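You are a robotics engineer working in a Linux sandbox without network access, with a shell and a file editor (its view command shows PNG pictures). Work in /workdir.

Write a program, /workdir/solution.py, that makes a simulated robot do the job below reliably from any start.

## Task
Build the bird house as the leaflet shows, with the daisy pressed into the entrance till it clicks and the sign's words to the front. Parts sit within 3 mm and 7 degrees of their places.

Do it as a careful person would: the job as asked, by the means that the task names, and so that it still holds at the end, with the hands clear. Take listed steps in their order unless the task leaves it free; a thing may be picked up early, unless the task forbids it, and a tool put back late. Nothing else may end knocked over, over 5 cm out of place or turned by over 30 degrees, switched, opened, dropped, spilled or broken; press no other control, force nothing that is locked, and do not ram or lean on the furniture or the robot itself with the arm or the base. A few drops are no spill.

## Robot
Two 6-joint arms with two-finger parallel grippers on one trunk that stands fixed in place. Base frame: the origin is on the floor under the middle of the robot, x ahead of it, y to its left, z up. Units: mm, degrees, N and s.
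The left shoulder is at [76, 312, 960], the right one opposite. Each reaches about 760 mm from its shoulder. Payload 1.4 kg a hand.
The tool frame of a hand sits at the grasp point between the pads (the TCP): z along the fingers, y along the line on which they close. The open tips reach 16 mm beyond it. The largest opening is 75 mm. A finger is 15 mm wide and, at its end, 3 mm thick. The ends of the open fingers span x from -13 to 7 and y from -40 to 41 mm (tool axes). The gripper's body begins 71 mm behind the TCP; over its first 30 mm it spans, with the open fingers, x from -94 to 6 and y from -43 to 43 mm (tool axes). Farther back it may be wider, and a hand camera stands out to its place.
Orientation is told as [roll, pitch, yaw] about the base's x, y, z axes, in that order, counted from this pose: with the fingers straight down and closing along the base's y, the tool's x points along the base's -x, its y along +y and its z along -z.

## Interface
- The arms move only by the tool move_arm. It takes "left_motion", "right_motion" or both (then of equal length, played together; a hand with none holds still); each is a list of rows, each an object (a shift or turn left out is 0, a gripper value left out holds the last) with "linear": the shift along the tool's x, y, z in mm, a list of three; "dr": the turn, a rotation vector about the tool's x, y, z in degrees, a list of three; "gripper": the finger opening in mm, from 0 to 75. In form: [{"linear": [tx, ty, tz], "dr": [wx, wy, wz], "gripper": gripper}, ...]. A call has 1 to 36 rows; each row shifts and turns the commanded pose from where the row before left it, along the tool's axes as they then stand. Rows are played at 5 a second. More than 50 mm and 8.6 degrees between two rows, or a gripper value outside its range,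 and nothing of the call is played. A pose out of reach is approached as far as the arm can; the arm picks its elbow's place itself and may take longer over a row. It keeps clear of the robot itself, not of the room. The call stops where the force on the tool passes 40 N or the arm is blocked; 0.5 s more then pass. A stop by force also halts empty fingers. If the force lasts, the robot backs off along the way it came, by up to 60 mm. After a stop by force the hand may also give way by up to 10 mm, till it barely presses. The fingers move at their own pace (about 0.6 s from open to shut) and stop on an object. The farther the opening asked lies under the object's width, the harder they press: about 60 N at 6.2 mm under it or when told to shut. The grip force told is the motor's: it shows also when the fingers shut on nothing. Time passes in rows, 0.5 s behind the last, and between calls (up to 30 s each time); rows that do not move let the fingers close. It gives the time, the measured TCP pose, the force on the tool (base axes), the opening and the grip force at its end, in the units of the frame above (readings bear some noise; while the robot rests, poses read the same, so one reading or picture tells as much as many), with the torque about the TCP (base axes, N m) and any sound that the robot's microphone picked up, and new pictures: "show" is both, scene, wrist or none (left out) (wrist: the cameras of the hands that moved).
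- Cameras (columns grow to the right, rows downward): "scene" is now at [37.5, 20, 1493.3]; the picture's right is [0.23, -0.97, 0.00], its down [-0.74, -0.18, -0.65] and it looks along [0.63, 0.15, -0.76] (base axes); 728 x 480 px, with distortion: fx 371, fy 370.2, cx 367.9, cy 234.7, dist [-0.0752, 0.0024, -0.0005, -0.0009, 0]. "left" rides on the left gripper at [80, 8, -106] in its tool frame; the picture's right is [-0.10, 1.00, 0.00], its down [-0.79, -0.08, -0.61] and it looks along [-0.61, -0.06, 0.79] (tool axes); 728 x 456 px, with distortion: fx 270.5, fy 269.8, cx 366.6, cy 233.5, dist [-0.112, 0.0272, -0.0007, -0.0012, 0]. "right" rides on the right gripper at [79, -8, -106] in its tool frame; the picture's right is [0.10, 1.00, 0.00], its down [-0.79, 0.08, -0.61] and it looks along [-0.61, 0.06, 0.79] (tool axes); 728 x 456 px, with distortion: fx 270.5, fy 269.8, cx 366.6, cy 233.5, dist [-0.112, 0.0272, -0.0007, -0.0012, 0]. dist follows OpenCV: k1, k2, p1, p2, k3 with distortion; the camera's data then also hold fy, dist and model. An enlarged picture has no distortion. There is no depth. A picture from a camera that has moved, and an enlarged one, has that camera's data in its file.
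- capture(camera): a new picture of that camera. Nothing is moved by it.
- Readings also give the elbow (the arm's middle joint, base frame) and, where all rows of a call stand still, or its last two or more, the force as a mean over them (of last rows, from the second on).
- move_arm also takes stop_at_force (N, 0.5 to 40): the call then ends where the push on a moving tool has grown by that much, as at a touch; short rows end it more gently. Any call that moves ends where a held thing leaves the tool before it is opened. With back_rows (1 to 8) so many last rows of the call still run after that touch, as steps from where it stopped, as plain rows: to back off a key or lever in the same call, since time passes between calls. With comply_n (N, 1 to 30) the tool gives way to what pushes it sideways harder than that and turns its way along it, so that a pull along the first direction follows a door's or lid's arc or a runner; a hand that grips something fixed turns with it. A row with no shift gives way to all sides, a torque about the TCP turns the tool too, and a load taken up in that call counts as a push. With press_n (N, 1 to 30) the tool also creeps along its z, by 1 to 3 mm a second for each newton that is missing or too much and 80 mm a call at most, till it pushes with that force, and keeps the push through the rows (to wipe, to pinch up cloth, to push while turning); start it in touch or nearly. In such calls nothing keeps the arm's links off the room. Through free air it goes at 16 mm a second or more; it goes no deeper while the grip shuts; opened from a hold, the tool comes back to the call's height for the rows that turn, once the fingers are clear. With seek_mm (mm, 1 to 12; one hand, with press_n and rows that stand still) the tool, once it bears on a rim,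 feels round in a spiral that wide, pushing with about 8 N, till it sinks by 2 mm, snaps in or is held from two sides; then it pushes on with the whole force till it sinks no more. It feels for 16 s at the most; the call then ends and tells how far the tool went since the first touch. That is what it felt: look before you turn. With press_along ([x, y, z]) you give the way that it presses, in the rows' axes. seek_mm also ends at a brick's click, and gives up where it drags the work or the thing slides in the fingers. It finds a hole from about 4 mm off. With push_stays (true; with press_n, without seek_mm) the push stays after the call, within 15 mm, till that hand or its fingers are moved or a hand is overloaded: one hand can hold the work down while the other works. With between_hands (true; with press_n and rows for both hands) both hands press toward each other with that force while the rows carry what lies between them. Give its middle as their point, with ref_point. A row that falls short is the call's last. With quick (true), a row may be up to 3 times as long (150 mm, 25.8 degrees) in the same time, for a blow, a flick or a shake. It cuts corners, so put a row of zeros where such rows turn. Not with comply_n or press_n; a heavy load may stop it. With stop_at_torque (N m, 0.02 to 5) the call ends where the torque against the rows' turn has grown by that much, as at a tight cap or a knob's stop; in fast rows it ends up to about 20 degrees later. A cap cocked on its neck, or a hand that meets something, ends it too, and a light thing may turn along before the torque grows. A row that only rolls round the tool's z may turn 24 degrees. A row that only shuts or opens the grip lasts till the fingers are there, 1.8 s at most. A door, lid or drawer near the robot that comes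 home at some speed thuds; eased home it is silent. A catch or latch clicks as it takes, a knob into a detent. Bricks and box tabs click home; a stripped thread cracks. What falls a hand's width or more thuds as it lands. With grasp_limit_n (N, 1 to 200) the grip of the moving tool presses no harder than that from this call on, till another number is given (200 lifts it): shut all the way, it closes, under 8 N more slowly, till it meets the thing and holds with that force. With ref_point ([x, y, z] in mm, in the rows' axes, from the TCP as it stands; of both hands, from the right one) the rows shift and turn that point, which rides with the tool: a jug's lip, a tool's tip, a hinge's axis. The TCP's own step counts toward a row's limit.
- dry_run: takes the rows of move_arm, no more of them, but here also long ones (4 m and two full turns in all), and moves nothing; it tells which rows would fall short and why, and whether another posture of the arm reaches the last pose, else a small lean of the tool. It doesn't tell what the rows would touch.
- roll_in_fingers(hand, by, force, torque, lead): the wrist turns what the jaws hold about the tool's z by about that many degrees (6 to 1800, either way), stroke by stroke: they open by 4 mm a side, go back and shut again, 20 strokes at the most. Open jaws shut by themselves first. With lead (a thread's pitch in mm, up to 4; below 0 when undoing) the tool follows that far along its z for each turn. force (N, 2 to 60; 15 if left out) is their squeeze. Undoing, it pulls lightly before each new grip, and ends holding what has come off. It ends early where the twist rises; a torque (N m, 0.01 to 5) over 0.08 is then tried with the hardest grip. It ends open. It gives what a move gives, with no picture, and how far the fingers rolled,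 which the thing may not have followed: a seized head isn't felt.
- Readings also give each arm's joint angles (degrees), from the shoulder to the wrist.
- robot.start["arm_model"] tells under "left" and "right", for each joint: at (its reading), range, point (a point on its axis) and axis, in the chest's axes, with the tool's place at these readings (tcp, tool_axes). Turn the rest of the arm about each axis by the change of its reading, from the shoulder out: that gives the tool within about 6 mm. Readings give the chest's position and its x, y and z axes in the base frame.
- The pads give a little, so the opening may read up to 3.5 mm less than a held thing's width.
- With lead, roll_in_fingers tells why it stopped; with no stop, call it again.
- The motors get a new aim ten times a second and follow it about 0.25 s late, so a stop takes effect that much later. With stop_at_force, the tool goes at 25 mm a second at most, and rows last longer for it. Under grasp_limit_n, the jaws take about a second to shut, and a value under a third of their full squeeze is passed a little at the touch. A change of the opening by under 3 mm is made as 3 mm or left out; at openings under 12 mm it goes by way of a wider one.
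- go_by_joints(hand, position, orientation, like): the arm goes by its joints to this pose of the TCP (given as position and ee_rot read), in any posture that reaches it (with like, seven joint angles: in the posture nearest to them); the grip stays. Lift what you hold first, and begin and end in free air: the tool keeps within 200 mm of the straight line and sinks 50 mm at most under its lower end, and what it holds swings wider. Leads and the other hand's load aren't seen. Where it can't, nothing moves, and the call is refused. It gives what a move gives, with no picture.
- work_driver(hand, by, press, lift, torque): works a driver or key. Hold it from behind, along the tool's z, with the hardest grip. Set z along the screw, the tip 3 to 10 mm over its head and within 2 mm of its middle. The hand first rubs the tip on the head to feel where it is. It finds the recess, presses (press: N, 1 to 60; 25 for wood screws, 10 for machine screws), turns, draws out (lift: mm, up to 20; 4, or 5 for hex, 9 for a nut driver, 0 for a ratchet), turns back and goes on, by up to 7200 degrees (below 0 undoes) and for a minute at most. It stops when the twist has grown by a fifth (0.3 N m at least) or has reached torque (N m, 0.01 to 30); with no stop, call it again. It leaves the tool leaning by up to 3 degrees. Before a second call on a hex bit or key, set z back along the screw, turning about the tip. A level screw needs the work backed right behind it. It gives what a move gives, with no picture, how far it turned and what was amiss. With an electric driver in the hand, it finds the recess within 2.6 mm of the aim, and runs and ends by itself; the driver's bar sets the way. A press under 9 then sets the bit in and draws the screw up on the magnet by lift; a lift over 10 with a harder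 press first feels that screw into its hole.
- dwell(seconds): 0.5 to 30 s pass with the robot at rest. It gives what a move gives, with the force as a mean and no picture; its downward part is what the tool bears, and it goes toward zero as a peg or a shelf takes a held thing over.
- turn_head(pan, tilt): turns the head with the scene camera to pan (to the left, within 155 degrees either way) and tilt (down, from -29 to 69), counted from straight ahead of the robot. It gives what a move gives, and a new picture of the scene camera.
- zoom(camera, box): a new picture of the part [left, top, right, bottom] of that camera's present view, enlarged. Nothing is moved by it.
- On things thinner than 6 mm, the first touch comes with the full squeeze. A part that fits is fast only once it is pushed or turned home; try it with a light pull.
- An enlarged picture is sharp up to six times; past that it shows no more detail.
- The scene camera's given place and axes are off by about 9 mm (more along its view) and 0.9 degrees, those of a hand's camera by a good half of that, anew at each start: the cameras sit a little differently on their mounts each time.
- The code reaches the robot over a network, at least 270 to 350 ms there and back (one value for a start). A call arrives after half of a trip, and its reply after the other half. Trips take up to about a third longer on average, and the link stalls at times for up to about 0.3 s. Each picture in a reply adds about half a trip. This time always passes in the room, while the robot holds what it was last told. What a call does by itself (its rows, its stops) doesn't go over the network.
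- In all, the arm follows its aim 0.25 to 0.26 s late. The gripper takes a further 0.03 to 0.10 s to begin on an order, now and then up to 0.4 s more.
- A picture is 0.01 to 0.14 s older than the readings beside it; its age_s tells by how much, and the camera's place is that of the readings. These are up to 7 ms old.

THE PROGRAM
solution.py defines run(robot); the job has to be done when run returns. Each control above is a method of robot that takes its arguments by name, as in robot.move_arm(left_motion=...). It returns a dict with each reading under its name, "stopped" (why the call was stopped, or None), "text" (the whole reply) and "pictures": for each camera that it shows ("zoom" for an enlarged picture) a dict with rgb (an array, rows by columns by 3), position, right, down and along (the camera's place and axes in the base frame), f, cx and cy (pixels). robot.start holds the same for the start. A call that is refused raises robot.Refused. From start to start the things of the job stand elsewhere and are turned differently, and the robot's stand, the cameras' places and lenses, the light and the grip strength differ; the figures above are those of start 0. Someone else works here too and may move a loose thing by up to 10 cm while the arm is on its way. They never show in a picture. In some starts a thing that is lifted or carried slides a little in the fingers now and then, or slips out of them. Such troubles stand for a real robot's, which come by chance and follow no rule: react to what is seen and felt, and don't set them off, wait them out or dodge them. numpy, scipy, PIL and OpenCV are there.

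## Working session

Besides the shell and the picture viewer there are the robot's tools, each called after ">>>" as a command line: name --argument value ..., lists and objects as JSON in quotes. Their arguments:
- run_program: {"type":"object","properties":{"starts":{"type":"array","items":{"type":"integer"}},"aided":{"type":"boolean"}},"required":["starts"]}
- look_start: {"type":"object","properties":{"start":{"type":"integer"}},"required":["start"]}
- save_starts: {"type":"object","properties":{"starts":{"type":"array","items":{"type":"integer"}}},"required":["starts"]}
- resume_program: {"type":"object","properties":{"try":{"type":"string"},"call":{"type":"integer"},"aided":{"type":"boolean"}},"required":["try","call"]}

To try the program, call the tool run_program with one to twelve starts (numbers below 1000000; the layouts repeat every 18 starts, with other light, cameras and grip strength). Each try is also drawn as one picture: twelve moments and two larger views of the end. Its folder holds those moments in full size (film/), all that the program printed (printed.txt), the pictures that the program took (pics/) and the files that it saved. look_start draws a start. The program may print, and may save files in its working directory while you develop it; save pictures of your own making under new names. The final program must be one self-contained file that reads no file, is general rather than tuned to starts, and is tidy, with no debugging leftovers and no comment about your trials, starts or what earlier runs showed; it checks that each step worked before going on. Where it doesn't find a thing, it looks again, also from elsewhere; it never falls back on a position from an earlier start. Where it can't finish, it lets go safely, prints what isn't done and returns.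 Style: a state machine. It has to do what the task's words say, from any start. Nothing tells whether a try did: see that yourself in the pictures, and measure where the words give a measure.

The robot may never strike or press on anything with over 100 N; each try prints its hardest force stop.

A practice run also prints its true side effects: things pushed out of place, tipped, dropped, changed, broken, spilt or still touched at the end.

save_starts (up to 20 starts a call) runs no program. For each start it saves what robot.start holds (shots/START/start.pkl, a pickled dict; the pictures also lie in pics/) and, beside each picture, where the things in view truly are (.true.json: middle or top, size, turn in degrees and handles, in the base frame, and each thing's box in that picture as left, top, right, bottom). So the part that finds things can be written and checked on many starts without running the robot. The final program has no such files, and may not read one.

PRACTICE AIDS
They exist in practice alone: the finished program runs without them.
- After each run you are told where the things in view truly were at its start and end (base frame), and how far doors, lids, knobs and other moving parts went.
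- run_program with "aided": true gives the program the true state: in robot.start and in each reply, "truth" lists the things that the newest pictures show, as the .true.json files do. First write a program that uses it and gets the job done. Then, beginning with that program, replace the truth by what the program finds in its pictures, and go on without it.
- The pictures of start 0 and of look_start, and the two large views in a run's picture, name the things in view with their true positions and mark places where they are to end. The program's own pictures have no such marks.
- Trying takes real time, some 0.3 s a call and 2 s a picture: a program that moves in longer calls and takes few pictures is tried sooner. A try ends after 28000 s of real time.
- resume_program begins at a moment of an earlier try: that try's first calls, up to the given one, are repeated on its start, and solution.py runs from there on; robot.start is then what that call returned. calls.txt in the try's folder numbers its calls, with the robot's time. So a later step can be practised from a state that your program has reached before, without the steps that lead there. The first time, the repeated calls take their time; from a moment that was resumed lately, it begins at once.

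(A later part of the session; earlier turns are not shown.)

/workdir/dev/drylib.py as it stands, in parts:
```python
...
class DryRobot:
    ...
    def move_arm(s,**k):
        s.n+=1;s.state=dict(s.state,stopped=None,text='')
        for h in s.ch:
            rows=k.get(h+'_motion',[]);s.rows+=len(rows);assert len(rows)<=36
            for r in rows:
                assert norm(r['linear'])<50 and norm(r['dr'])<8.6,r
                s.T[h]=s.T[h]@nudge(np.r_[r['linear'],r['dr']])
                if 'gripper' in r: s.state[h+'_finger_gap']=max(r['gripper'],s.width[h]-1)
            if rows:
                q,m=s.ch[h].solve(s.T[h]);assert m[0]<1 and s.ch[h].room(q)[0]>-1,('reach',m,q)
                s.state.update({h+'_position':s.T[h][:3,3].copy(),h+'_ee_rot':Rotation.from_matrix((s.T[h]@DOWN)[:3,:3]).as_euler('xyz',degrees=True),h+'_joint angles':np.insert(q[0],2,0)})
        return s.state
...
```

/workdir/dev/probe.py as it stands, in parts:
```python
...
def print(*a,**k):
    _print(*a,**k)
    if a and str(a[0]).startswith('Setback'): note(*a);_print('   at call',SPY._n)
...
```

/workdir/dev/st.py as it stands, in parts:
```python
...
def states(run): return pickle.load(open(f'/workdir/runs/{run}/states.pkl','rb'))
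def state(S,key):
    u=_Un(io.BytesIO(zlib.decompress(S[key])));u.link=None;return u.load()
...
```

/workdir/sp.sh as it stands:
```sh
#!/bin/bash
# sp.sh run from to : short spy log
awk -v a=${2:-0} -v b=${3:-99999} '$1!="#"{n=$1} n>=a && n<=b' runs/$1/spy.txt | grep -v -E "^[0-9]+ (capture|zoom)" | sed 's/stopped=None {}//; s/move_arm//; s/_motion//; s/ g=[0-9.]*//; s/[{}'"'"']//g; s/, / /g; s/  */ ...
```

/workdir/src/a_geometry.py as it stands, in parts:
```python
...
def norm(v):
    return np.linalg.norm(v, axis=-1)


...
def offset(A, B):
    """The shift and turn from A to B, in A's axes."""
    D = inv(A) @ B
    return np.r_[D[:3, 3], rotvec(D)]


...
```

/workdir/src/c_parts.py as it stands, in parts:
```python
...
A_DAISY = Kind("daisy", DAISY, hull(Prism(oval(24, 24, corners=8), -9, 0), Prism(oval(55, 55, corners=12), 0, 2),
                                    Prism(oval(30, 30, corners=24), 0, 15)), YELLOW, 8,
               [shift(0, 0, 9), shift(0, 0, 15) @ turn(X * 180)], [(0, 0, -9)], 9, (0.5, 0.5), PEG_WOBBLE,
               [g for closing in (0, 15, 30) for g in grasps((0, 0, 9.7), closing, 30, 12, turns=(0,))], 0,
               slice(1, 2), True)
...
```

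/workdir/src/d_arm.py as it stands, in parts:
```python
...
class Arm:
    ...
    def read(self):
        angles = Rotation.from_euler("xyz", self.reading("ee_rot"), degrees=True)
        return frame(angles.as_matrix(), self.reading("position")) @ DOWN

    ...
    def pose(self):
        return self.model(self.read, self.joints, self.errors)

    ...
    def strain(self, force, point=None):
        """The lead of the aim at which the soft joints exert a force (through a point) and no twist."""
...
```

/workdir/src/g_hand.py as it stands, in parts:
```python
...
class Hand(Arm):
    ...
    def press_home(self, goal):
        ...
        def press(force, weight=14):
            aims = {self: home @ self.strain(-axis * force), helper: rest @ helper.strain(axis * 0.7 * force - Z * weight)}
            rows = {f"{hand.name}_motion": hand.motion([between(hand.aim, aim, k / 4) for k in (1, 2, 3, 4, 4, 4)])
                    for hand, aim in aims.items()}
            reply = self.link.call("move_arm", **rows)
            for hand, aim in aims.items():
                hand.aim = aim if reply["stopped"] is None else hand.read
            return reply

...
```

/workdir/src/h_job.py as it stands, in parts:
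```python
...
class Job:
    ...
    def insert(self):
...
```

View /workdir/dev/v.png

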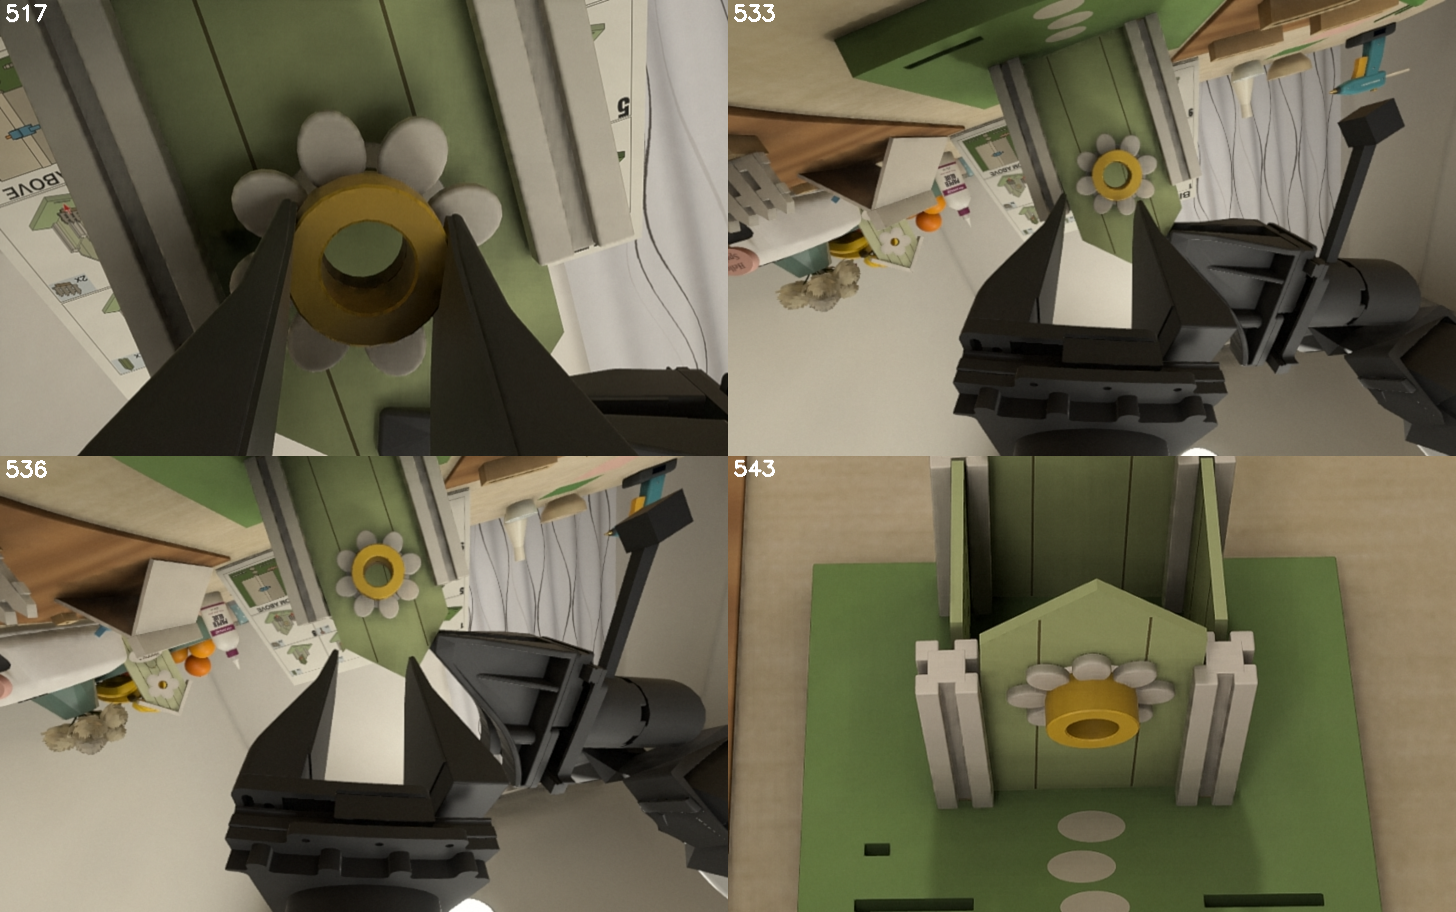

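```bash
cd /workdir && for r in runs/02[2-9]_*; do n=$(grep -c "'right_motion': 6, 'left_motion': 6\|'left_motion': 6, 'right_motion': 6" $r/spy.txt); if [ $n -gt 0 ]; then echo "== $r"; grep -B1 -A5 "'right_motion': 6, 'left_motion': 6\|'left_motion': 6, 'right_motion': 6" $r/spy.txt | grep -v "^#" | sed 's/move_arm//; s/stopped=None//; s/_motion//g; s/[{}'"'"']//g; s/, / /g; s/ t=[0-9.]*//; s/ g=[0-9.]*//' | cut -c1-150; fi; done 2>/dev/null | head -150
```

```text
== runs/024_start0
456  right: 6 left: 6 p=[400.6 51.2 897.7] r=[3.6 -68.8 -91.7] f=[-0.7 2.1 13.8] gap=3.1  
457  right: 6 left: 6 p=[399.9 49.9 897.6] r=[2.2 -69.2 -90.5] f=[0.8 -0.2 14.0] gap=3.1  
458  right: 6 left: 6 p=[399.5 49.6 897.5] r=[2.1 -69.4 -90.2] f=[3.6 0.0 14.0] gap=3.1  
459  right: 6 left: 6 p=[398.7 49.1 897.6] r=[1.7 -69.5 -90.1] f=[5.0 1.1 13.0] gap=3.1  
460  right: 6 left: 6 p=[397.1 48.7 897.0] r=[0.8 -69.8 -89.4] f=[5.7 -0.3 14.1] gap=3.1  
461  right: 6 left: 6 p=[395.6 48.6 896.6] r=[0.0 -69.9 -88.8] f=[6.0 0.5 12.9] gap=3.1  
462  right: 6 left: 6 p=[395.2 48.3 896.7] r=[-0.6 -70.1 -88.4] f=[8.0 0.1 13.2] gap=3.1  
463  right: 6 left: 6 p=[394.9 47.8 896.7] r=[-0.9 -70.2 -88.0] f=[10.4 -0.9 13.1] gap=3.1  heard: snapheard: snap
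464  right: 6 left: 6 p=[396.7 48.3 896.9] r=[0.0 -70.1 -88.7] f=[6.5 0.3 13.1] gap=3.1  
465  right: 6 left: 6 p=[399.2 49.0 897.5] r=[1.5 -69.9 -89.9] f=[2.3 0.9 13.4] gap=3.1  
466  right: 6 left: 6 p=[401.8 50.1 899.1] r=[3.9 -69.8 -92.1] f=[3.0 -0.2 6.9] gap=3.1  
467  left: 4 p=[401.5 48.9 901.0] r=[4.1 -70.4 -92.5] f=[0.9 0.7 2.0] gap=3.1  
468  right: 1 p=[379.9 47.5 855.9] r=[67.5 -63.4 -65.3] f=[-0.2 -1.2 -1.8] gap=37.7  
469  right: 8 p=[359.1 47.5 893.8] r=[67.3 -63.4 -65.0] f=[0.3 1.4 -1.5] gap=37.7  
470  left: 1 p=[401.7 49.4 900.8] r=[4.7 -70.3 -93.1] f=[0.1 0.0 0.1] gap=12.2  
== runs/024_start1
478  right: 6 left: 6 p=[404.4 62.8 903.2] r=[9.5 -71.1 -97.1] f=[0.9 0.8 14.3] gap=3.2  
479  right: 6 left: 6 p=[403.3 62.6 902.8] r=[8.6 -71.3 -96.5] f=[1.4 0.5 12.8] gap=3.2  
480  right: 6 left: 6 p=[402.8 62.1 902.9] r=[8.1 -71.5 -95.9] f=[3.5 0.8 13.1] gap=3.2  
481  right: 6 left: 6 p=[402.5 61.4 903.0] r=[7.6 -71.6 -95.4] f=[5.3 1.0 13.7] gap=3.2  
482  right: 6 left: 6 p=[401.0 61.2 902.4] r=[7.1 -71.7 -95.3] f=[7.8 0.4 12.1] gap=3.2  
483  right: 6 left: 6 p=[399.7 60.9 902.0] r=[5.8 -72.0 -94.1] f=[8.1 -0.2 13.2] gap=3.2  
484  right: 6 left: 6 p=[398.8 59.9 902.6] r=[5.9 -72.1 -94.3] f=[10.2 0.8 11.8] gap=3.2  
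485  right: 6 left: 6 p=[398.5 59.7 902.5] r=[5.4 -72.3 -94.2] f=[10.7 0.1 12.8] gap=3.2  heard: snapheard: snap
486  right: 6 left: 6 p=[400.7 60.8 902.5] r=[6.1 -72.1 -94.5] f=[7.0 0.6 13.9] gap=3.2  
487  right: 6 left: 6 p=[403.1 61.8 902.9] r=[7.8 -71.7 -95.7] f=[4.1 0.5 11.6] gap=3.2  
488  right: 6 left: 6 p=[405.7 62.6 904.7] r=[9.7 -71.5 -97.6] f=[-0.2 -0.2 7.7] gap=3.2  
489  left: 4 p=[406.0 62.7 907.4] r=[10.3 -72.0 -98.3] f=[0.1 -0.2 1.6] gap=3.2  
490  right: 1 p=[393.7 58.8 852.2] r=[6.5 -78.5 -6.4] f=[0.7 -0.2 -0.5] gap=37.8  
491  right: 8 p=[373.3 60.1 888.0] r=[6.5 -78.4 -6.5] f=[0.9 1.0 -0.2] gap=37.8  
492  left: 1 p=[405.8 62.9 906.7] r=[11.0 -71.8 -99.2] f=[-1.2 -0.1 0.3] gap=12.2  
== runs/024_start2
523  right: 6 left: 6 p=[446.0 102.1 897.7] r=[9.2 -69.4 -100.2] f=[-0.2 1.1 11.0] gap=3.1  
524  right: 6 left: 6 p=[445.7 101.7 897.5] r=[7.6 -69.5 -98.7] f=[1.8 0.1 12.1] gap=3.1  
525  right: 6 left: 6 p=[445.3 101.8 897.4] r=[7.5 -69.7 -98.5] f=[3.8 -0.4 13.1] gap=3.1  
526  right: 6 left: 6 p=[445.1 101.4 897.3] r=[7.0 -69.7 -98.0] f=[3.5 -0.5 12.3] gap=3.1  
527  right: 6 left: 6 p=[445.3 100.8 897.4] r=[6.3 -69.8 -97.3] f=[5.1 0.6 13.3] gap=3.1  
528  right: 6 left: 6 p=[443.1 100.6 896.4] r=[6.0 -69.8 -97.0] f=[8.0 0.7 13.3] gap=3.1  
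529  right: 6 left: 6 p=[442.6 100.4 896.0] r=[5.3 -69.9 -96.4] f=[9.3 -0.5 13.7] gap=3.1  
530  right: 6 left: 6 p=[442.3 100.0 896.0] r=[4.9 -69.9 -96.1] f=[11.0 0.3 12.1] gap=3.1  heard: snapheard: snap
531  right: 6 left: 6 p=[444.1 100.6 897.0] r=[6.3 -69.9 -97.2] f=[7.4 -0.4 12.5] gap=3.1  
532  right: 6 left: 6 p=[445.2 101.0 897.2] r=[7.0 -69.8 -97.8] f=[-1.0 0.5 12.6] gap=3.1  
533  right: 6 left: 6 p=[447.0 100.8 899.3] r=[9.1 -69.8 -99.9] f=[-1.0 1.4 8.0] gap=3.1  
534  left: 4 p=[447.4 100.2 901.5] r=[9.9 -70.3 -100.7] f=[-3.7 -1.4 1.8] gap=3.1  
535  right: 1 p=[422.9 102.6 858.8] r=[52.5 -73.1 -53.0] f=[-1.1 0.1 0.2] gap=37.6  
536  right: 8 p=[380.4 101.3 861.7] r=[50.0 -73.3 -50.7] f=[0.9 1.1 -0.8] gap=37.6  
537  left: 1 p=[447.4 99.3 901.3] r=[10.2 -70.3 -101.1] f=[-0.9 -0.5 0.2] gap=12.1  
== runs/024_start3
467  right: 6 left: 6 p=[397.4 25.7 898.5] r=[-3.0 -71.2 -85.6] f=[0.3 -0.3 13.3] gap=3.2  
468  right: 6 left: 6 p=[396.1 25.0 897.8] r=[-3.9 -71.3 -84.5] f=[0.6 -0.1 12.3] gap=3.2  
469  right: 6 left: 6 p=[395.7 24.5 897.6] r=[-4.5 -71.2 -84.1] f=[1.3 0.0 12.3] gap=3.2  
470  right: 6 left: 6 p=[394.9 24.2 898.1] r=[-4.5 -71.7 -84.2] f=[4.6 0.0 13.2] gap=3.2  
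471  right: 6 left: 6 p=[393.9 24.0 897.8] r=[-5.0 -71.8 -84.1] f=[5.5 -0.3 11.6] gap=3.2  
472  right: 6 left: 6 p=[392.8 23.9 896.6] r=[-6.9 -71.7 -82.2] f=[8.2 0.4 11.5] gap=3.2  
473  right: 6 left: 6 p=[391.9 24.0 896.0] r=[-6.8 -71.7 -82.4] f=[10.3 0.0 11.6] gap=3.2  
474  right: 6 left: 6 p=[391.2 23.5 895.9] r=[-7.4 -72.0 -82.1] f=[11.0 0.9 11.6] gap=3.2  heard: snapheard: snap
475  right: 6 left: 6 p=[393.9 23.3 897.5] r=[-5.6 -71.9 -83.8] f=[7.5 -1.3 9.7] gap=3.2  
476  right: 6 left: 6 p=[395.6 24.1 897.7] r=[-4.1 -71.9 -84.7] f=[2.3 -0.7 11.3] gap=3.2  
477  right: 6 left: 6 p=[398.4 24.8 899.7] r=[-2.1 -71.9 -86.4] f=[-0.3 -0.8 5.0] gap=3.2  
478  left: 4 p=[398.6 24.6 901.5] r=[-2.2 -72.3 -86.5] f=[-1.6 0.2 0.1] gap=3.2  
479  right: 1 p=[375.2 22.6 860.2] r=[3.8 -72.7 -0.9] f=[-0.1 0.8 0.1] gap=37.8  
480  right: 8 p=[356.8 22.8 899.4] r=[3.1 -72.4 -0.4] f=[0.0 -0.4 -2.0] gap=37.8  
481  left: 1 p=[398.5 24.9 900.8] r=[-2.8 -72.1 -85.7] f=[-0.7 0.3 -0.7] gap=12.2  
== runs/025_start1
451  right: 6 left: 6 p=[398.5 61.9 903.5] r=[10.1 -70.9 -96.9] f=[0.8 0.7 12.8] gap=3.2  
452  right: 6 left: 6 p=[397.9 61.5 903.2] r=[9.2 -71.1 -95.9] f=[0.4 0.4 13.5] gap=3.2  
453  right: 6 left: 6 p=[397.4 61.3 903.1] r=[8.9 -71.3 -95.7] f=[2.5 -0.7 13.2] gap=3.2  
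454  right: 6 left: 6 p=[397.1 60.5 903.2] r=[8.0 -71.5 -95.0] f=[2.2 1.1 13.2] gap=3.2  
455  right: 6 left: 6 p=[395.7 59.8 902.7] r=[8.1 -71.6 -95.1] f=[6.7 1.4 14.0] gap=3.2  
456  right: 6 left: 6 p=[393.9 59.4 902.2] r=[7.0 -71.9 -94.3] f=[7.7 1.8 12.8] gap=3.2  
457  right: 6 left: 6 p=[393.5 59.1 902.4] r=[6.8 -72.1 -94.3] f=[9.1 0.7 13.6] gap=3.2  
458  right: 6 left: 6 p=[392.9 58.4 902.5] r=[6.3 -72.4 -93.8] f=[10.3 1.2 13.4] gap=3.2  heard: snapheard: snap
459  right: 6 left: 6 p=[393.9 59.3 902.0] r=[7.3 -72.2 -94.6] f=[6.5 2.1 13.3] gap=3.2  
460  right: 6 left: 6 p=[396.7 60.7 902.8] r=[9.8 -71.8 -96.8] f=[3.3 -0.9 12.2] gap=3.2  
461  right: 6 left: 6 p=[399.2 61.2 904.9] r=[11.9 -71.6 -98.7] f=[-1.0 0.9 6.1] gap=3.2  
462  left: 4 p=[399.4 60.0 907.3] r=[12.8 -72.1 -99.7] f=[-2.9 0.6 1.4] gap=3.2  
463  right: 1 p=[388.4 60.1 850.3] r=[12.0 -80.2 -11.0] f=[0.2 -0.2 0.3] gap=37.8  
464  right: 8 p=[368.5 59.6 886.5] r=[9.2 -80.5 -8.3] f=[0.2 0.5 -0.5] gap=37.8  
465  left: 1 p=[397.2 58.9 905.5] r=[11.7 -71.9 -98.9] f=[-1.0 1.0 0.0] gap=12.2  
== runs/028_start21
611  right: 6 left: 6 p=[381.2 37.2 897.9] r=[-3.9 -70.6 -87.5] f=[-1.5 0.5 11.9] gap=3.0  
612  right: 6 left: 6 p=[380.6 36.6 897.4] r=[-4.8 -70.8 -86.5] f=[2.4 0.0 13.2] gap=3.0  
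613  right: 6 left: 6 p=[380.3 36.8 897.2] r=[-5.5 -70.9 -86.0] f=[2.5 -0.5 12.2] gap=3.0  
614  right: 6 left: 6 p=[380.1 36.2 897.6] r=[-6.1 -71.0 -85.4] f=[4.4 -1.0 13.3] gap=3.0  
615  right: 6 left: 6 p=[378.8 35.9 897.0] r=[-7.5 -71.0 -84.1] f=[6.0 0.8 13.7] gap=3.0  
616  right: 6 left: 6 p=[377.5 35.8 896.0] r=[-8.5 -71.0 -83.3] f=[6.9 0.6 11.9] gap=3.0  
617  right: 6 left: 6 p=[376.5 35.8 895.8] r=[-8.5 -71.1 -83.4] f=[9.4 -0.2 12.6] gap=3.0  heard: snapheard: snap
618  right: 6 left: 6 p=[378.0 35.9 896.6] r=[-7.1 -71.3 -84.3] f=[6.2 -0.4 13.3] gap=3.0  
619  right: 6 left: 6 p=[380.6 36.1 897.5] r=[-6.0 -71.1 -85.4] f=[3.2 -0.2 12.4] gap=3.0  
620  right: 6 left: 6 p=[382.5 36.4 899.2] r=[-3.5 -71.4 -88.0] f=[0.4 0.4 6.1] gap=3.0  
621  left: 4 p=[381.9 35.5 901.1] r=[-4.0 -71.9 -87.5] f=[-1.7 1.2 3.5] gap=3.0  
622  right: 1 p=[357.7 34.8 854.0] r=[64.2 -62.8 -63.3] f=[-0.4 -0.9 0.1] gap=37.7  
623  right: 8 p=[317.3 34.0 868.2] r=[64.0 -62.4 -63.0] f=[1.4 0.3 -2.7] gap=37.7  
624  left: 1 p=[382.0 36.0 899.4] r=[-3.3 -71.9 -88.2] f=[-0.3 0.2 0.5] gap=12.2  
== runs/028_start44
521  right: 6 left: 6 p=[447.0 37.4 897.0] r=[1.1 -69.1 -92.1] f=[0.5 1.2 13.4] gap=3.1  
522  right: 6 left: 6 p=[446.1 36.8 896.5] r=[0.0 -69.2 -91.2] f=[0.0 -0.8 13.5] gap=3.1  
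523  right: 6 left: 6 p=[445.4 36.2 897.0] r=[-0.3 -69.4 -90.8] f=[5.9 0.6 13.0] gap=3.1  
524  right: 6 left: 6 p=[445.2 36.2 896.8] r=[-0.9 -69.6 -90.6] f=[4.3 -0.2 13.1] gap=3.1  
525  right: 6 left: 6 p=[444.5 35.6 896.8] r=[-0.8 -69.8 -90.6] f=[5.4 -0.6 13.9] gap=3.1  
526  right: 6 left: 6 p=[443.3 35.1 896.1] r=[-1.9 -69.9 -89.6] f=[7.4 0.6 12.9] gap=3.1  
527  right: 6 left: 6 p=[442.0 34.9 895.8] r=[-2.7 -70.2 -88.9] f=[9.4 -0.3 13.8] gap=3.1  
528  right: 6 left: 6 p=[441.5 34.5 896.0] r=[-3.2 -70.3 -88.6] f=[9.6 -0.4 12.7] gap=3.1  heard: snapheard: snap
529  right: 6 left: 6 p=[444.8 34.9 897.0] r=[-1.9 -70.1 -89.7] f=[6.5 -0.3 12.2] gap=3.1  
530  right: 6 left: 6 p=[445.8 36.1 896.7] r=[-0.6 -69.9 -90.5] f=[3.1 0.8 12.2] gap=3.1  
531  right: 6 left: 6 p=[447.5 36.9 898.6] r=[1.6 -69.8 -92.9] f=[-0.3 -0.8 6.8] gap=3.1  
532  left: 4 p=[448.0 36.6 901.1] r=[1.9 -70.3 -93.2] f=[-4.3 0.6 -0.1] gap=3.1  
533  right: 1 p=[425.5 43.7 857.9] r=[-61.4 -66.3 56.3] f=[0.6 0.7 -0.2] gap=37.6  
534  right: 8 p=[384.1 46.8 863.6] r=[-60.3 -66.5 55.4] f=[1.0 1.9 0.0] gap=37.6  
535  left: 1 p=[448.0 36.2 900.9] r=[1.5 -70.2 -92.9] f=[-1.6 0.6 -0.6] gap=12.1  
== runs/028_start6
463  right: 6 left: 6 p=[398.7 12.1 903.3] r=[27.0 -68.3 -117.0] f=[-1.4 2.7 14.1] gap=3.0  
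464  right: 6 left: 6 p=[397.4 11.2 903.5] r=[26.3 -68.7 -116.4] f=[1.4 -0.1 13.1] gap=3.0  
465  right: 6 left: 6 p=[397.6 10.4 903.8] r=[26.1 -68.9 -116.4] f=[4.3 0.4 13.5] gap=3.0  
466  right: 6 left: 6 p=[396.9 9.5 903.9] r=[26.6 -69.3 -117.1] f=[3.4 -0.2 12.4] gap=3.0  
467  right: 6 left: 6 p=[395.4 9.0 904.6] r=[27.2 -69.6 -117.9] f=[5.0 -0.7 13.9] gap=3.0  
468  right: 6 left: 6 p=[393.5 8.7 903.5] r=[26.4 -69.9 -117.2] f=[7.8 1.1 12.1] gap=3.0  
469  right: 6 left: 6 p=[393.1 8.0 904.0] r=[26.2 -70.1 -117.3] f=[8.2 0.4 11.8] gap=3.0  
470  right: 6 left: 6 p=[392.8 7.0 904.5] r=[26.1 -70.4 -117.5] f=[10.2 -0.3 12.8] gap=3.0  heard: snapheard: snap
471  right: 6 left: 6 p=[394.5 8.5 903.9] r=[26.4 -70.1 -117.4] f=[6.9 0.1 12.7] gap=3.0  
472  right: 6 left: 6 p=[397.3 10.1 903.7] r=[27.3 -69.7 -117.6] f=[2.7 0.3 12.4] gap=3.0  
473  right: 6 left: 6 p=[400.3 11.6 905.1] r=[29.6 -68.8 -119.5] f=[0.2 -0.5 5.7] gap=3.0  
474  left: 4 p=[401.2 11.1 906.8] r=[29.9 -69.2 -119.5] f=[0.7 -0.1 1.3] gap=3.0  
475  right: 1 p=[381.3 17.7 845.7] r=[-6.1 -68.3 7.0] f=[-0.7 0.4 -0.1] gap=37.8  
476  right: 8 p=[341.9 18.8 858.9] r=[-6.1 -68.2 7.2] f=[1.4 1.6 -0.5] gap=37.8  
477  left: 1 p=[400.8 11.4 905.9] r=[29.6 -68.9 -119.2] f=[-0.6 0.3 0.8] gap=12.2  
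== runs/029_start12
581  right: 6 left: 6 p=[376.6 33.4 907.8] r=[-2.4 -72.8 -86.0] f=[-0.3 -1.0 11.9] gap=3.2  
582  right: 6 left: 6 p=[375.1 32.8 907.5] r=[-3.0 -72.9 -85.5] f=[2.0 -0.6 12.0] gap=3.2  
583  right: 6 left: 6 p=[374.4 32.4 907.4] r=[-3.3 -72.9 -85.4] f=[2.7 -0.5 10.7] gap=3.2  
584  right: 6 left: 6 p=[373.5 31.9 907.6] r=[-4.0 -73.1 -84.9] f=[4.2 -0.5 11.6] gap=3.2  
585  right: 6 left: 6 p=[373.0 31.5 907.6] r=[-4.2 -73.1 -84.7] f=[6.2 0.0 11.7] gap=3.2  
586  right: 6 left: 6 p=[371.4 31.6 905.9] r=[-6.0 -73.1 -83.2] f=[7.9 0.4 10.9] gap=3.2  
587  right: 6 left: 6 p=[371.1 31.2 905.6] r=[-6.7 -73.0 -82.9] f=[8.7 0.2 9.5] gap=3.2  
588  right: 6 left: 6 p=[369.3 31.1 905.6] r=[-5.8 -73.2 -83.7] f=[11.5 -1.1 11.4] gap=3.2  heard: snapheard: snap
589  right: 6 left: 6 p=[372.4 31.3 907.2] r=[-4.6 -73.3 -84.8] f=[6.0 -0.3 11.3] gap=3.2  
590  right: 6 left: 6 p=[374.2 31.8 907.6] r=[-2.9 -73.0 -86.0] f=[4.3 1.4 12.1] gap=3.2  
591  right: 6 left: 6 p=[376.3 31.8 909.9] r=[-0.7 -73.1 -87.8] f=[0.3 0.0 4.8] gap=3.2  
592  left: 4 p=[376.3 31.2 912.3] r=[-0.1 -73.4 -88.8] f=[-0.4 0.0 0.1] gap=3.2  
593  right: 1 p=[361.8 24.4 859.5] r=[-0.5 -71.7 2.9] f=[0.8 -0.7 -0.8] gap=37.7  
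594  right: 8 p=[343.9 22.9 895.2] r=[-1.5 -71.4 4.0] f=[0.7 -0.2 -1.6] gap=37.7  
595  left: 1 p=[375.9 31.6 911.5] r=[-0.8 -73.1 -87.8] f=[0.1 0.0 0.1] gap=12.2  
== runs/029_start25
520  right: 6 left: 6 p=[422.1 -21.1 887.6] r=[-1.4 -67.4 -88.1] f=[-1.8 0.8 14.0] gap=3.1  
521  right: 6 left: 6 p=[421.5 -21.3 886.8] r=[-2.5 -67.5 -87.4] f=[0.5 1.1 13.6] gap=3.1  
522  right: 6 left: 6 p=[421.1 -21.6 886.6] r=[-2.6 -67.7 -87.3] f=[2.3 0.6 13.1] gap=3.1  
523  right: 6 left: 6 p=[420.5 -22.4 886.8] r=[-3.1 -67.9 -87.0] f=[4.4 1.3 13.3] gap=3.1  
524  right: 6 left: 6 p=[419.1 -22.1 886.4] r=[-3.4 -68.1 -86.9] f=[6.2 1.1 14.1] gap=3.1  
525  right: 6 left: 6 p=[417.5 -21.8 885.2] r=[-4.0 -68.1 -86.4] f=[8.0 0.1 13.6] gap=3.1  
```

```bash
cd /workdir && cat dev/st.py; cat dev/dv.py | head -40; cat dev/spy.py; grep -l blocked runs/*/spy.txt; grep -h blocked runs/*/spy.txt | cut -c1-250
```

```text
# load pickled job states offline
import io,zlib
class _Un(pickle.Unpickler):
    def persistent_load(s,i):
        return {'K':lambda:[k for k in KN.values() if k.name==i[1:]][0],'L':lambda:s.link,'T':lambda:globals()[i[1:]],'N':lambda:None}[i[0]]()
def states(run): return pickle.load(open(f'/workdir/runs/{run}/states.pkl','rb'))
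def state(S,key):
    u=_Un(io.BytesIO(zlib.decompress(S[key])));u.link=None;return u.load()
def sigma(arm,q):
    read=arm.chain.forward(q[None])[0][0];g=arm.model(read,q,arm.errors)
    J=np.array([offset(g,arm.model(read,q,arm.errors+s))/0.1 for s in np.eye(21)*0.1]).T
    return np.sqrt(np.diag(J@arm.covariance@J.T))
import sys,glob,json,pickle,time
for f in sorted(glob.glob('/workdir/src/*.py')):
    exec(compile(open(f).read(),f,'exec'))
np.set_printoptions(precision=2,suppress=True,linewidth=170)
def load(p):
    p=p[:-4] if p.endswith('.png') else p
    d=json.load(open(p+'.json'));d['rgb']=cv2.imread(p+'.png')[...,::-1].copy();return View(d)
def draw(view,things,cover=(),s=1,im=None,color=(0,0,255)):
    if im is None: im=cv2.resize(view.rgb[...,::-1],None,fx=s,fy=s,interpolation=cv2.INTER_CUBIC)
    for sh,T in things:
        o=Outline(view,sh,T,cover)
        for p in o.pixels:
            q=(p+.5)*s-.5
            cv2.circle(im,(int(q[0]*16),int(q[1]*16)),10,color,-1,cv2.LINE_AA,4)
    return im
def sheet(ims,cols=2,name='v',size=None):
    size=size or ims[0].shape[1::-1]
    ims=[cv2.resize(i,size,interpolation=cv2.INTER_AREA) for i in ims]
    ims+=[np.zeros_like(ims[0])]*(-len(ims)%cols)
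    cv2.imwrite(f'/workdir/dev/{name}.png',np.vstack([np.hstack(ims[i:i+cols]) for i in range(0,len(ims),cols)]))
def start(i): return pickle.load(open(f'/workdir/shots/{i}/start.pkl','rb'))
def truth(i):
    out={}
    for cam in ('scene','left','right'):
        for th in json.load(open(f'/workdir/shots/{i}/pics/000_{cam}.true.json'))['things']:
            if th['centre'] not in [t['centre'] for t in out.get(th['name'],[])]: out.setdefault(th['name'],[]).append(th)
    return out
def asview(d):
    v=View.__new__(View);v.__dict__.update(d);return v


import pickle, time, sys, traceback
np.set_printoptions(precision=2,suppress=True,linewidth=170)
LOG=[]
class Spy:
    def __init__(s,robot):
        s._r=robot;s.start=robot.start;s.Refused=robot.Refused;s._n=globals().get('CALL0',0);s._f=open('spy.txt','w');s.truth=robot.start.get('truth');s._t=0
    def __getattr__(s,name):
        def f(**k):
            r=getattr(s._r,name)(**k);s._n+=1
            if r.get('truth'): s.truth=r['truth']
            h='left' if 'left_motion' in k or k.get('camera')=='left' or k.get('hand')=='left' else 'right'
            extra=[l for l in r['text'].split('\n') if not l.startswith(('time_s','left','right','chest','head pan'))]
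            line=f"{s._n} {name} "+str({a:(len(b) if 'motion' in a else b) for a,b in k.items()})
            if 'left_position' in r:
                s._t=r['time_s']
                line+=f" t={r['time_s']} p={r[h+'_position']} r={r[h+'_ee_rot']} f={r[h+'_force']} gap={r[h+'_finger_gap']} g={r[h+'_grip_force']}"
                odd=[a for a in r if not a.startswith(('time_s','left','right','chest','head pan','text','pictures','truth','stopped'))]
                line+=f" stopped={r['stopped']} "+str({a:r[a] for a in odd})+' | '.join(extra)[:300]
            if 'reach' in r['text']: line+=' TEXT '+' | '.join(l for l in r['text'].split('\n') if 'reach' in l)[:600]
            s._f.write(line+'\n');s._f.flush()
            return r
        return f
_run=run
def run(robot):
    global SPY
    SPY=Spy(robot)
    try: _run(SPY)
    except Exception: traceback.print_exc(file=sys.stdout)
    pickle.dump(LOG,open('log.pkl','wb'));pickle.dump((STATES,PLAYS),open('states.pkl','wb'))
    print('cpu',time.process_time(),'calls',SPY._n,'t',SPY._t)
runs/029_start25/spy.txt
527 move_arm {'right_motion': 6, 'left_motion': 6} t=1034.1 p=[423.7, -24.0, 889.9] r=[-0.3, -69.2, -89.5] f=[2.6, 0.1, 0.1] gap=3.1 g=52.6 stopped=stopped in row 6 (left hand): the arm was blocked; the commanded pose is now the measured one {'heard'
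```

```bash
cd /workdir && cat > dev/t34.py <<'P'
exec(open('/workdir/dev/dv.py').read());exec(open('/workdir/dev/probe.py').read().split('_locate=')[0]);exec(open('/workdir/dev/st.py').read())
for run in ['028_start21','028_start44','028_start6','029_start12','029_start25','029_start4','029_start5']:
    S,PL=states(run)
    for k in S:
        if k[1]=='insert':
            j=state(S,k)
            if j.part.kind is A_DAISY and j.plan.goal.step==8:
                h=j.plan.arm;o=h.other
                q=[p for p in PL if p[1]==o.name and p[0]<=k[0]][-1];r=[p for p in PL if p[1]==h.name and p[0]<=k[0]+10][-1]
                class L: latest={}
                L.latest={f'{o.name}_joint angles':np.insert(q[4],2,0),f'{h.name}_joint angles':np.insert(r[4],2,0)}
                o.link=h.link=L
                ax=j.plan.goal.pose[:3,2]
                a=offset(np.eye(4),o.strain(ax*0.7*21-Z*14));b=offset(np.eye(4),h.strain(-ax*21))
                print(run,q[4],a,norm(a[:3]).round(1),norm(a[3:]).round(1),'|',b,norm(b[:3]).round(1),'idle',offset(np.eye(4),o.idle)[:3])
P
OMP_NUM_THREADS=1 python dev/t34.py
```

```text
028_start21 [ 20.3  18.3 124.6  -5.7  25.9 -43.3] [ 59.9  -92.99   8.99  10.84   6.52 -24.29] 111.0 27.4 | [-46.39 -11.36  31.31   6.53  -8.77   6.79] 57.1 idle [0.54 2.26 0.75]
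028_start44 [ 17.4  28.9 106.2   8.   25.7 -51.3] [ 66.56 -90.11  16.46   9.88   7.55 -23.62] 113.2 26.7 | [-23.31 -23.59  36.82   4.5   -0.96   7.06] 49.6 idle [ 3.4  -1.37  2.82]
028_start6 [ 23.8  19.1 124.3 -14.7  31.5 -45.2] [  54.14 -109.02    6.01   13.53    6.3   -23.33] 121.9 27.7 | [-50.26 -24.73  27.62   7.84  -7.19   8.57] 62.5 idle [0.21 0.47 2.13]
029_start12 [ 21.1  15.3 129.7 -16.2  27.2 -35.1] [ 62.63 -94.66   4.56  11.62   6.99 -24.41] 113.6 27.9 | [-47.48 -20.2   27.26   7.51  -6.86   8.57] 58.3 idle [-1.35 -0.21 -0.26]
029_start25 [ 27.   28.7 110.7  -6.8  34.4 -37. ] [  73.29 -105.23   11.79   14.4     8.75  -23.14] 128.8 28.6 | [-63.03  -4.27  24.56   5.1  -12.32   7.87] 67.8 idle [ 1.22 -5.65  2.37]
029_start4 [ 19.2  25.3 112.7   5.3  26.  -46.6] [ 67.67 -86.13  13.66   9.65   7.83 -23.7 ] 110.4 26.8 | [-44.79 -26.57  31.33   8.54  -6.5    7.67] 60.8 idle [ 1.25  2.91 -1.03]
029_start5 [ 13.5  23.3 114.7  14.8  25.8 -57. ] [ 60.13 -86.7   13.83   9.73   7.63 -23.19] 106.4 26.3 | [-35.11 -26.52  37.09   7.29  -4.24   6.32] 57.5 idle [ 0.26 -1.29  0.73]
```

```bash
cd /workdir && grep -n "Setback" runs/029_start21/spy.txt | head -20; ./sp.sh 029_start21 280 335 170; awk '$1>=300 && $1<=335' runs/029_start21/vision.txt | cut -c1-190
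```

```text
412:# Setback: the plate or board is not where it was.
458:# Setback: the plate or board is not where it was.
501:# Setback: the plate or board is not where it was.
630:# Setback: the plate or board is not where it was.
651:# Setback: the plate or board is not where it was.
668:# Setback: the plate or board is not where it was.
804:# Setback: the plate or board is not where it was.
887:# Setback: the plain gable is not to be seen in its place.
957:# Setback: the plain gable is not to be seen in its place.
280 left: 2 t=541.6 p=[446.8 -13.2 949.8] r=[-2.1 -30.1 1.0] f=[1.1 0.0 -0.5] gap=3.0 
# lead -5.5 -> [ 1.5 0.3 -3.9 -0.1 -0.3 0. ]
281 left: 2 t=542.9 p=[447.4 -13.6 947.6] r=[-2.3 -30.2 1.1] f=[0.3 -0.2 -0.3] gap=3.0 
282 left: 2 t=544.1 p=[448.0 -13.9 946.5] r=[-2.3 -30.3 1.1] f=[-0.7 0.6 -0.2] gap=3.0 
283 left: 5 t=546.0 p=[441.7 -11.0 929.2] r=[-0.9 -28.2 0.3] f=[2.6 -2.1 0.7] gap=3.0 
284 left: 7 t=548.2 p=[442.8 -12.6 907.0] r=[-1.2 -28.4 0.5] f=[0.9 -1.2 0.5] gap=3.0 
285 left: 7 t=550.5 p=[443.5 -12.8 886.6] r=[-1.4 -28.7 0.6] f=[0.6 -0.1 0.7] gap=3.0 
286 left: 7 t=552.7 p=[443.8 -13.1 867.7] r=[-1.8 -29.2 0.8] f=[0.3 -0.2 0.9] gap=3.0 
287 left: 7 t=555.0 p=[444.0 -13.0 859.0] r=[-2.2 -29.6 1.0] f=[1.6 -2.2 5.9] gap=3.0 
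288 left: 2 t=556.2 p=[444.3 -12.9 858.2] r=[-2.2 -29.6 1.0] f=[-0.3 -1.3 5.1] gap=3.0 
289 left: 7 t=558.5 p=[444.4 -13.0 859.8] r=[-2.2 -29.8 1.0] f=[1.9 -1.2 0.4] gap=3.0 
# push_home [-1.2 0.5 6.3 -0.2 -0. -0. ]
# release side wall 4 L4/30
290 left: 1 t=560.0 p=[444.2 -13.7 860.4] r=[-2.3 -29.9 1.1] f=[1.9 -1.3 -0.6] gap=11.8 
291 left: 8 t=562.5 p=[422.3 -13.9 899.1] r=[-2.8 -30.0 1.2] f=[0.8 -1.1 0.4] gap=11.8 
# check side wall 4 L4/30
# seat (np.True_ array([ 0.1 0.1 0.1 -0.1 0.2 -0.2]))
# survey side wall 4 L4/30
294 left: 36 t=571.8 p=[289.9 499.0 998.1] r=[2.4 -8.4 44.0] f=[1.1 0.3 0.5] gap=11.8 
295 left: 8 t=574.2 p=[196.6 525.9 1016.3] r=[0.1 -4.6 54.8] f=[0.7 2.0 0.3] gap=11.8 
296 turn_head pan: 0 tilt: 52 t=575.6 p=[194.8 -523.6 1020.2] r=[-0.1 -4.8 -54.9] f=[-0.8 0.3 -0.1] gap=28.1 
# choose side wall None
# pick side wall 5 L4/30
300 left: 25 t=584.3 p=[313.0 347.0 880.0] r=[-0.6 -28.3 88.9] f=[2.1 0.0 -0.6] gap=18.1 
303 left: 6 t=587.8 p=[314.0 361.3 855.7] r=[-0.6 -29.0 88.7] f=[3.2 -1.8 0.8] gap=18.1 
304 left: 4 t=589.5 p=[313.2 370.5 843.0] r=[-0.8 -29.2 88.8] f=[0.3 -0.4 0.5] gap=18.1 
305 left: 1 t=590.7 p=[313.0 370.4 841.9] r=[-0.5 -29.2 88.6] f=[-0.2 -0.2 0.5] gap=3.0 
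306 left: 6 t=592.8 p=[311.8 370.9 875.5] r=[0.2 -29.2 88.3] f=[-0.6 -0.5 -0.9] gap=3.0 
# steady side wall 5 L4/30
# carry side wall 5 L4/30
307 left: 28 t=599.9 p=[448.0 71.2 997.5] r=[-1.6 -29.1 0.2] f=[-2.5 1.4 -1.1] gap=3.0 
# mouth [[0.9 1.3 45.5] [0.9 1.1 45.7]] rot [ 0.1 -0.1 -0.2] lag [-0.1 -1.3 -0.6]
# insert side wall 5 L4/30
310 left: 5 t=603.1 p=[446.7 68.1 970.9] r=[-1.6 -28.9 0.1] f=[2.3 -1.7 0.5] gap=3.0 
311 left: 4 t=604.7 p=[445.8 69.5 961.3] r=[-1.6 -29.0 0.2] f=[0.4 -0.1 0.1] gap=3.0 
# Setback: the plate or board is not where it was.
# recover side wall 5 L4/30
314 left: 4 t=609.7 p=[445.8 69.5 961.3] r=[-1.6 -29.0 0.2] f=[0.4 -0.4 0.0] gap=3.0 
315 left: 5 t=611.5 p=[446.0 69.3 978.5] r=[-1.7 -29.1 0.2] f=[0.1 -0.4 -1.7] gap=3.0 
# survey side wall 5 L4/30
316 left: 36 t=619.9 p=[250.8 498.6 1029.4] r=[1.6 -9.3 45.8] f=[0.7 0.0 -0.1] gap=3.0 
317 left: 8 t=622.4 p=[195.9 526.3 1018.7] r=[-0.1 -5.2 54.9] f=[0.1 0.1 0.7] gap=3.0 
318 turn_head pan: 0 tilt: 52 t=623.7 p=[194.9 -523.3 1020.3] r=[-0.1 -4.8 -54.9] f=[1.2 -0.2 -1.0] gap=28.1 
# choose side wall None
# steady side wall 5 L4/0.0
# carry side wall 5 L4/0.0
322 left: 36 t=634.1 p=[458.2 177.3 1003.2] r=[0.5 -25.3 7.6] f=[-0.9 0.5 0.9] gap=3.0 
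323 left: 6 t=636.2 p=[445.4 70.8 996.3] r=[-1.8 -28.8 0.4] f=[-4.9 4.0 -2.8] gap=3.0 
# mouth [[-2.4 0.1 45.1] [-2.4 -0.0 45.0]] rot [-0.1 0.1 -0.1] lag [-2.5 -0.8 -0.2]
# insert side wall 5 L4/0.0
326 left: 5 t=639.4 p=[448.1 69.6 974.6] r=[-1.9 -29.0 0.5] f=[1.5 -1.0 1.3] gap=3.0 
327 left: 4 t=641.0 p=[448.3 69.7 963.2] r=[-1.9 -28.9 0.5] f=[-2.9 2.2 -1.1] gap=3.0 
# mouth [[-1.0 -1.4 13.2] [-1.0 -1.7 13.1]] rot [-0.1 0.1 -0.3] lag [-1.7 0.3 0.9]
330 left: 1 t=645.5 p=[448.4 70.2 963.2] r=[-1.8 -28.9 0.5] f=[-1.1 -0.6 0.5] gap=3.0 
331 left: 4 t=647.2 p=[448.8 71.2 954.4] r=[-1.8 -29.0 0.5] f=[-0.7 -0.2 -0.3] gap=3.0 
# mouth [[-0.4 -0.5 3.6] [-0.4 -0.9 3.4]] rot [ 0.2 0.1 -0.3] lag [-1.6 0.3 1.8]
334 left: 4 t=652.6 p=[454.3 69.0 953.1] r=[-2.4 -30.6 1.3] f=[1.5 -0.9 2.4] gap=3.0 
# lead -2.6 -> [ 7.5 -3.6 2.3 -0.3 -1.5 0.2]
335 left: 20 t=657.4 p=[456.1 68.8 952.6] r=[-2.8 -31.3 1.7] f=[1.7 -1.4 4.7] gap=3.0 
# rub -5.5 -> [10.4 -4.2 1.8 -0.6 -2.2 0.4]
# felt [-0.0,0.0,2.3]
301 left sup=0.89 n=164 d=[-0.35 -1.31 -0.73 -0.3   0.25 -0.03] at=[351.  300.1 755.3] yaw=-92.5 up=1.00
302 side wall sup=0.95 n=45 d=[ 0.1  -0.5   0.23 -0.   -0.14 -0.08] at=[334.  365.3 755.9] yaw=87.5 up=1.00
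302 side wall sup=0.95 n=45 d=[ 0.25 -0.56  0.17 -0.03 -0.17 -0.09] at=[334.1 365.5 755.8] yaw=87.4 up=1.00
309 side wall sup=0.95 n=69 d=[ 1.07 -0.11  0.33 -0.04 -0.42 -0.08] at=[471.   64.7 910.7] yaw=-1.3 up=1.00
309 side wall sup=0.94 n=69 d=[ 1.13 -0.11  0.38 -0.04 -0.4  -0.07] at=[471.1  64.7 910.8] yaw=-1.3 up=1.00
309 plate sup=0.95 n=29 d=[-0.06  0.27 -0.19 -0.06 -0.02  0.02] at=[447.6  21.9 765.8] yaw=-91.2 up=1.00
309 post sup=0.87 n=20 d=[ 0.02 -0.05 -0.03  0.33  0.12 -0.23] at=[428.8  64.5 765.3] yaw=-91.2 up=1.00
309 post sup=0.83 n=112 d=[-0.12  0.14 -0.14  0.1  -0.78 -0.16] at=[512.4  62.3 764.9] yaw=-3.2 up=1.00
313 side wall sup=0.94 n=69 d=[ 1.06 -0.11  0.34 -0.04 -0.41 -0.09] at=[468.6  62.9 874.7] yaw=-1.3 up=1.00
313 side wall sup=0.94 n=69 d=[ 1.04 -0.11  0.37 -0.03 -0.37 -0.09] at=[468.6  62.9 874.7] yaw=-1.3 up=1.00
313 plate sup=0.94 n=25 d=[-0.59  0.86 -0.05 -0.04  0.01  0.08] at=[448.4  22.4 765.8] yaw=-91.1 up=1.00
313 house sup=0.49 n=503 d=[-0.47  1.64 -1.03 -0.08  0.08  0.14] at=[449.2  22.3 764.8] yaw=-91.0 up=1.00
313 house sup=0.53 n=276 d=[-0.79 -2.29 -3.22  0.25  0.17 -0.19] at=[445.3  22.7 771.1] yaw=-91.4 up=1.00
313 house sup=0.54 n=280 d=[ 0.33  2.59 -0.09  0.05 -0.11  0.17] at=[447.9  22.3 766.8] yaw=-91.2 up=1.00
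319 plate sup=0.98 n=164 d=[ 0.01 -0.    0.01 -0.   -0.    0.  ] at=[447.4  21.8 766. ] yaw=-91.2 up=1.00
319 left sup=0.80 n=376 d=[-0.03 -0.05  0.03  0.   -0.    0.02] at=[352.2 299.7 756. ] yaw=-92.4 up=1.00
319 right sup=0.73 n=156 d=[ 0.11 -0.12  0.03 -0.   -0.    0.04] at=[ 372.6 -275.7  756. ] yaw=-96.4 up=1.00
320 plain gable sup=0.75 n=58 d=[ 0.3  -0.42  0.02 -0.12 -0.09 -0.  ] at=[443.7 359.6 756. ] yaw=-92.5 up=1.00
321 post sup=0.91 n=121 d=[ 0.03  0.1  -0.12 -0.43 -0.05  0.22] at=[428.6  64.5 765.3] yaw=-91.0 up=1.00
321 post sup=0.55 n=91 d=[ 0.03 -0.45 -0.03 -0.09 -0.23  0.07] at=[511.1 -21.6 766. ] yaw=-1.8 up=1.00
321 post sup=0.87 n=121 d=[ 0.    0.31 -0.11 -0.02  0.4   1.24] at=[512.2  62.5 765.1] yaw=-2.0 up=1.00
321 post sup=0.63 n=112 d=[-0.07  0.11 -0.01  0.   -0.66  0.34] at=[426.3 -19.6 765.5] yaw=-1.1 up=1.00
321 side wall sup=0.86 n=20 d=[ 0.18  0.06  0.06 -0.33  0.35  0.39] at=[468.8 -20.5 766.2] yaw=-1.0 up=1.00
325 side wall sup=0.94 n=69 d=[ 1.09 -0.12  0.34 -0.05 -0.42 -0.08] at=[467.9  64.  909.6] yaw=-1.2 up=1.00
325 side wall sup=0.94 n=69 d=[ 1.07 -0.12  0.38 -0.05 -0.37 -0.08] at=[467.9  64.  909.6] yaw=-1.2 up=1.00
325 plate sup=0.93 n=29 d=[-0.66  0.32 -0.77 -0.12  0.01  0.1 ] at=[447.7  22.5 765.2] yaw=-91.1 up=1.00
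325 post sup=0.87 n=33 d=[ 0.02 -0.   -0.02  0.01  0.09  0.11] at=[428.8  65.1 764.7] yaw=-91.0 up=1.00
325 post sup=0.87 n=122 d=[ 0.01  0.06 -0.02  0.14  0.06  0.25] at=[512.4  63.  764.3] yaw=-2.9 up=1.00
329 side wall sup=0.94 n=69 d=[ 1.05 -0.11  0.34 -0.04 -0.41 -0.09] at=[470.8  62.5 876.7] yaw=-1.2 up=1.00
329 side wall sup=0.94 n=69 d=[ 1.05 -0.11  0.36 -0.04 -0.37 -0.09] at=[470.8  62.5 876.8] yaw=-1.2 up=1.00
329 plate sup=0.98 n=22 d=[-0.25  1.01  0.04 -0.03 -0.    0.07] at=[448.6  22.4 765.5] yaw=-91.0 up=1.00
329 house sup=0.54 n=483 d=[-0.13  1.65 -1.2   0.08 -0.11  0.15] at=[449.3  22.3 764.2] yaw=-91.0 up=1.00
329 house sup=0.53 n=270 d=[-0.47 -1.93 -2.89  0.29 -0.03 -0.08] at=[445.7  22.7 770.9] yaw=-91.2 up=1.00
329 house sup=0.56 n=253 d=[ 0.57  4.79 -2.91  0.37 -0.14  0.27] at=[450.5  22.1 763.8] yaw=-90.9 up=1.00
329 post sup=0.80 n=84 d=[-0.03  0.03  0.15  0.07  0.04 -0.2 ] at=[430.3  64.9 763.7] yaw=-91.1 up=1.00
329 post sup=0.87 n=131 d=[ 0.09 -0.03  0.1  -0.04  0.43  0.15] at=[514.   63.  763.4] yaw=-2.6 up=1.00
333 side wall sup=0.92 n=69 d=[ 1.07 -0.1   0.33 -0.02 -0.42 -0.09] at=[471.5  64.1 868. ] yaw=-1.2 up=1.00
333 side wall sup=0.92 n=69 d=[ 1.05 -0.11  0.35 -0.02 -0.38 -0.09] at=[471.5  64.1 868. ] yaw=-1.2 up=1.00
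333 plate sup=0.96 n=24 d=[-1.22  0.89  0.16 -0.01  0.03 -0.02] at=[450.2  23.5 764.4] yaw=-91.0 up=1.00
333 house sup=0.54 n=535 d=[-0.6   0.47  0.86  0.13 -0.12  0.11] at=[449.8  22.9 765.1] yaw=-90.9 up=1.00
333 house sup=0.51 n=284 d=[ 0.09  1.56  0.45  0.09 -0.49  0.5 ] at=[450.8  22.2 764.7] yaw=-90.5 up=1.00
333 house sup=0.52 n=283 d=[ 0.03 -0.03  0.02 -0.   -0.02 -0.  ] at=[450.8  22.2 764.7] yaw=-90.5 up=1.00
333 post sup=0.78 n=105 d=[-0.06 -0.02  0.08  0.02  0.04 -0.08] at=[430.7  65.6 764.5] yaw=-91.0 up=1.00
333 post sup=0.84 n=119 d=[ 0.02  0.08  0.02  0.09 -0.08 -0.12] at=[514.4  63.8 764.3] yaw=-2.6 up=1.00
```

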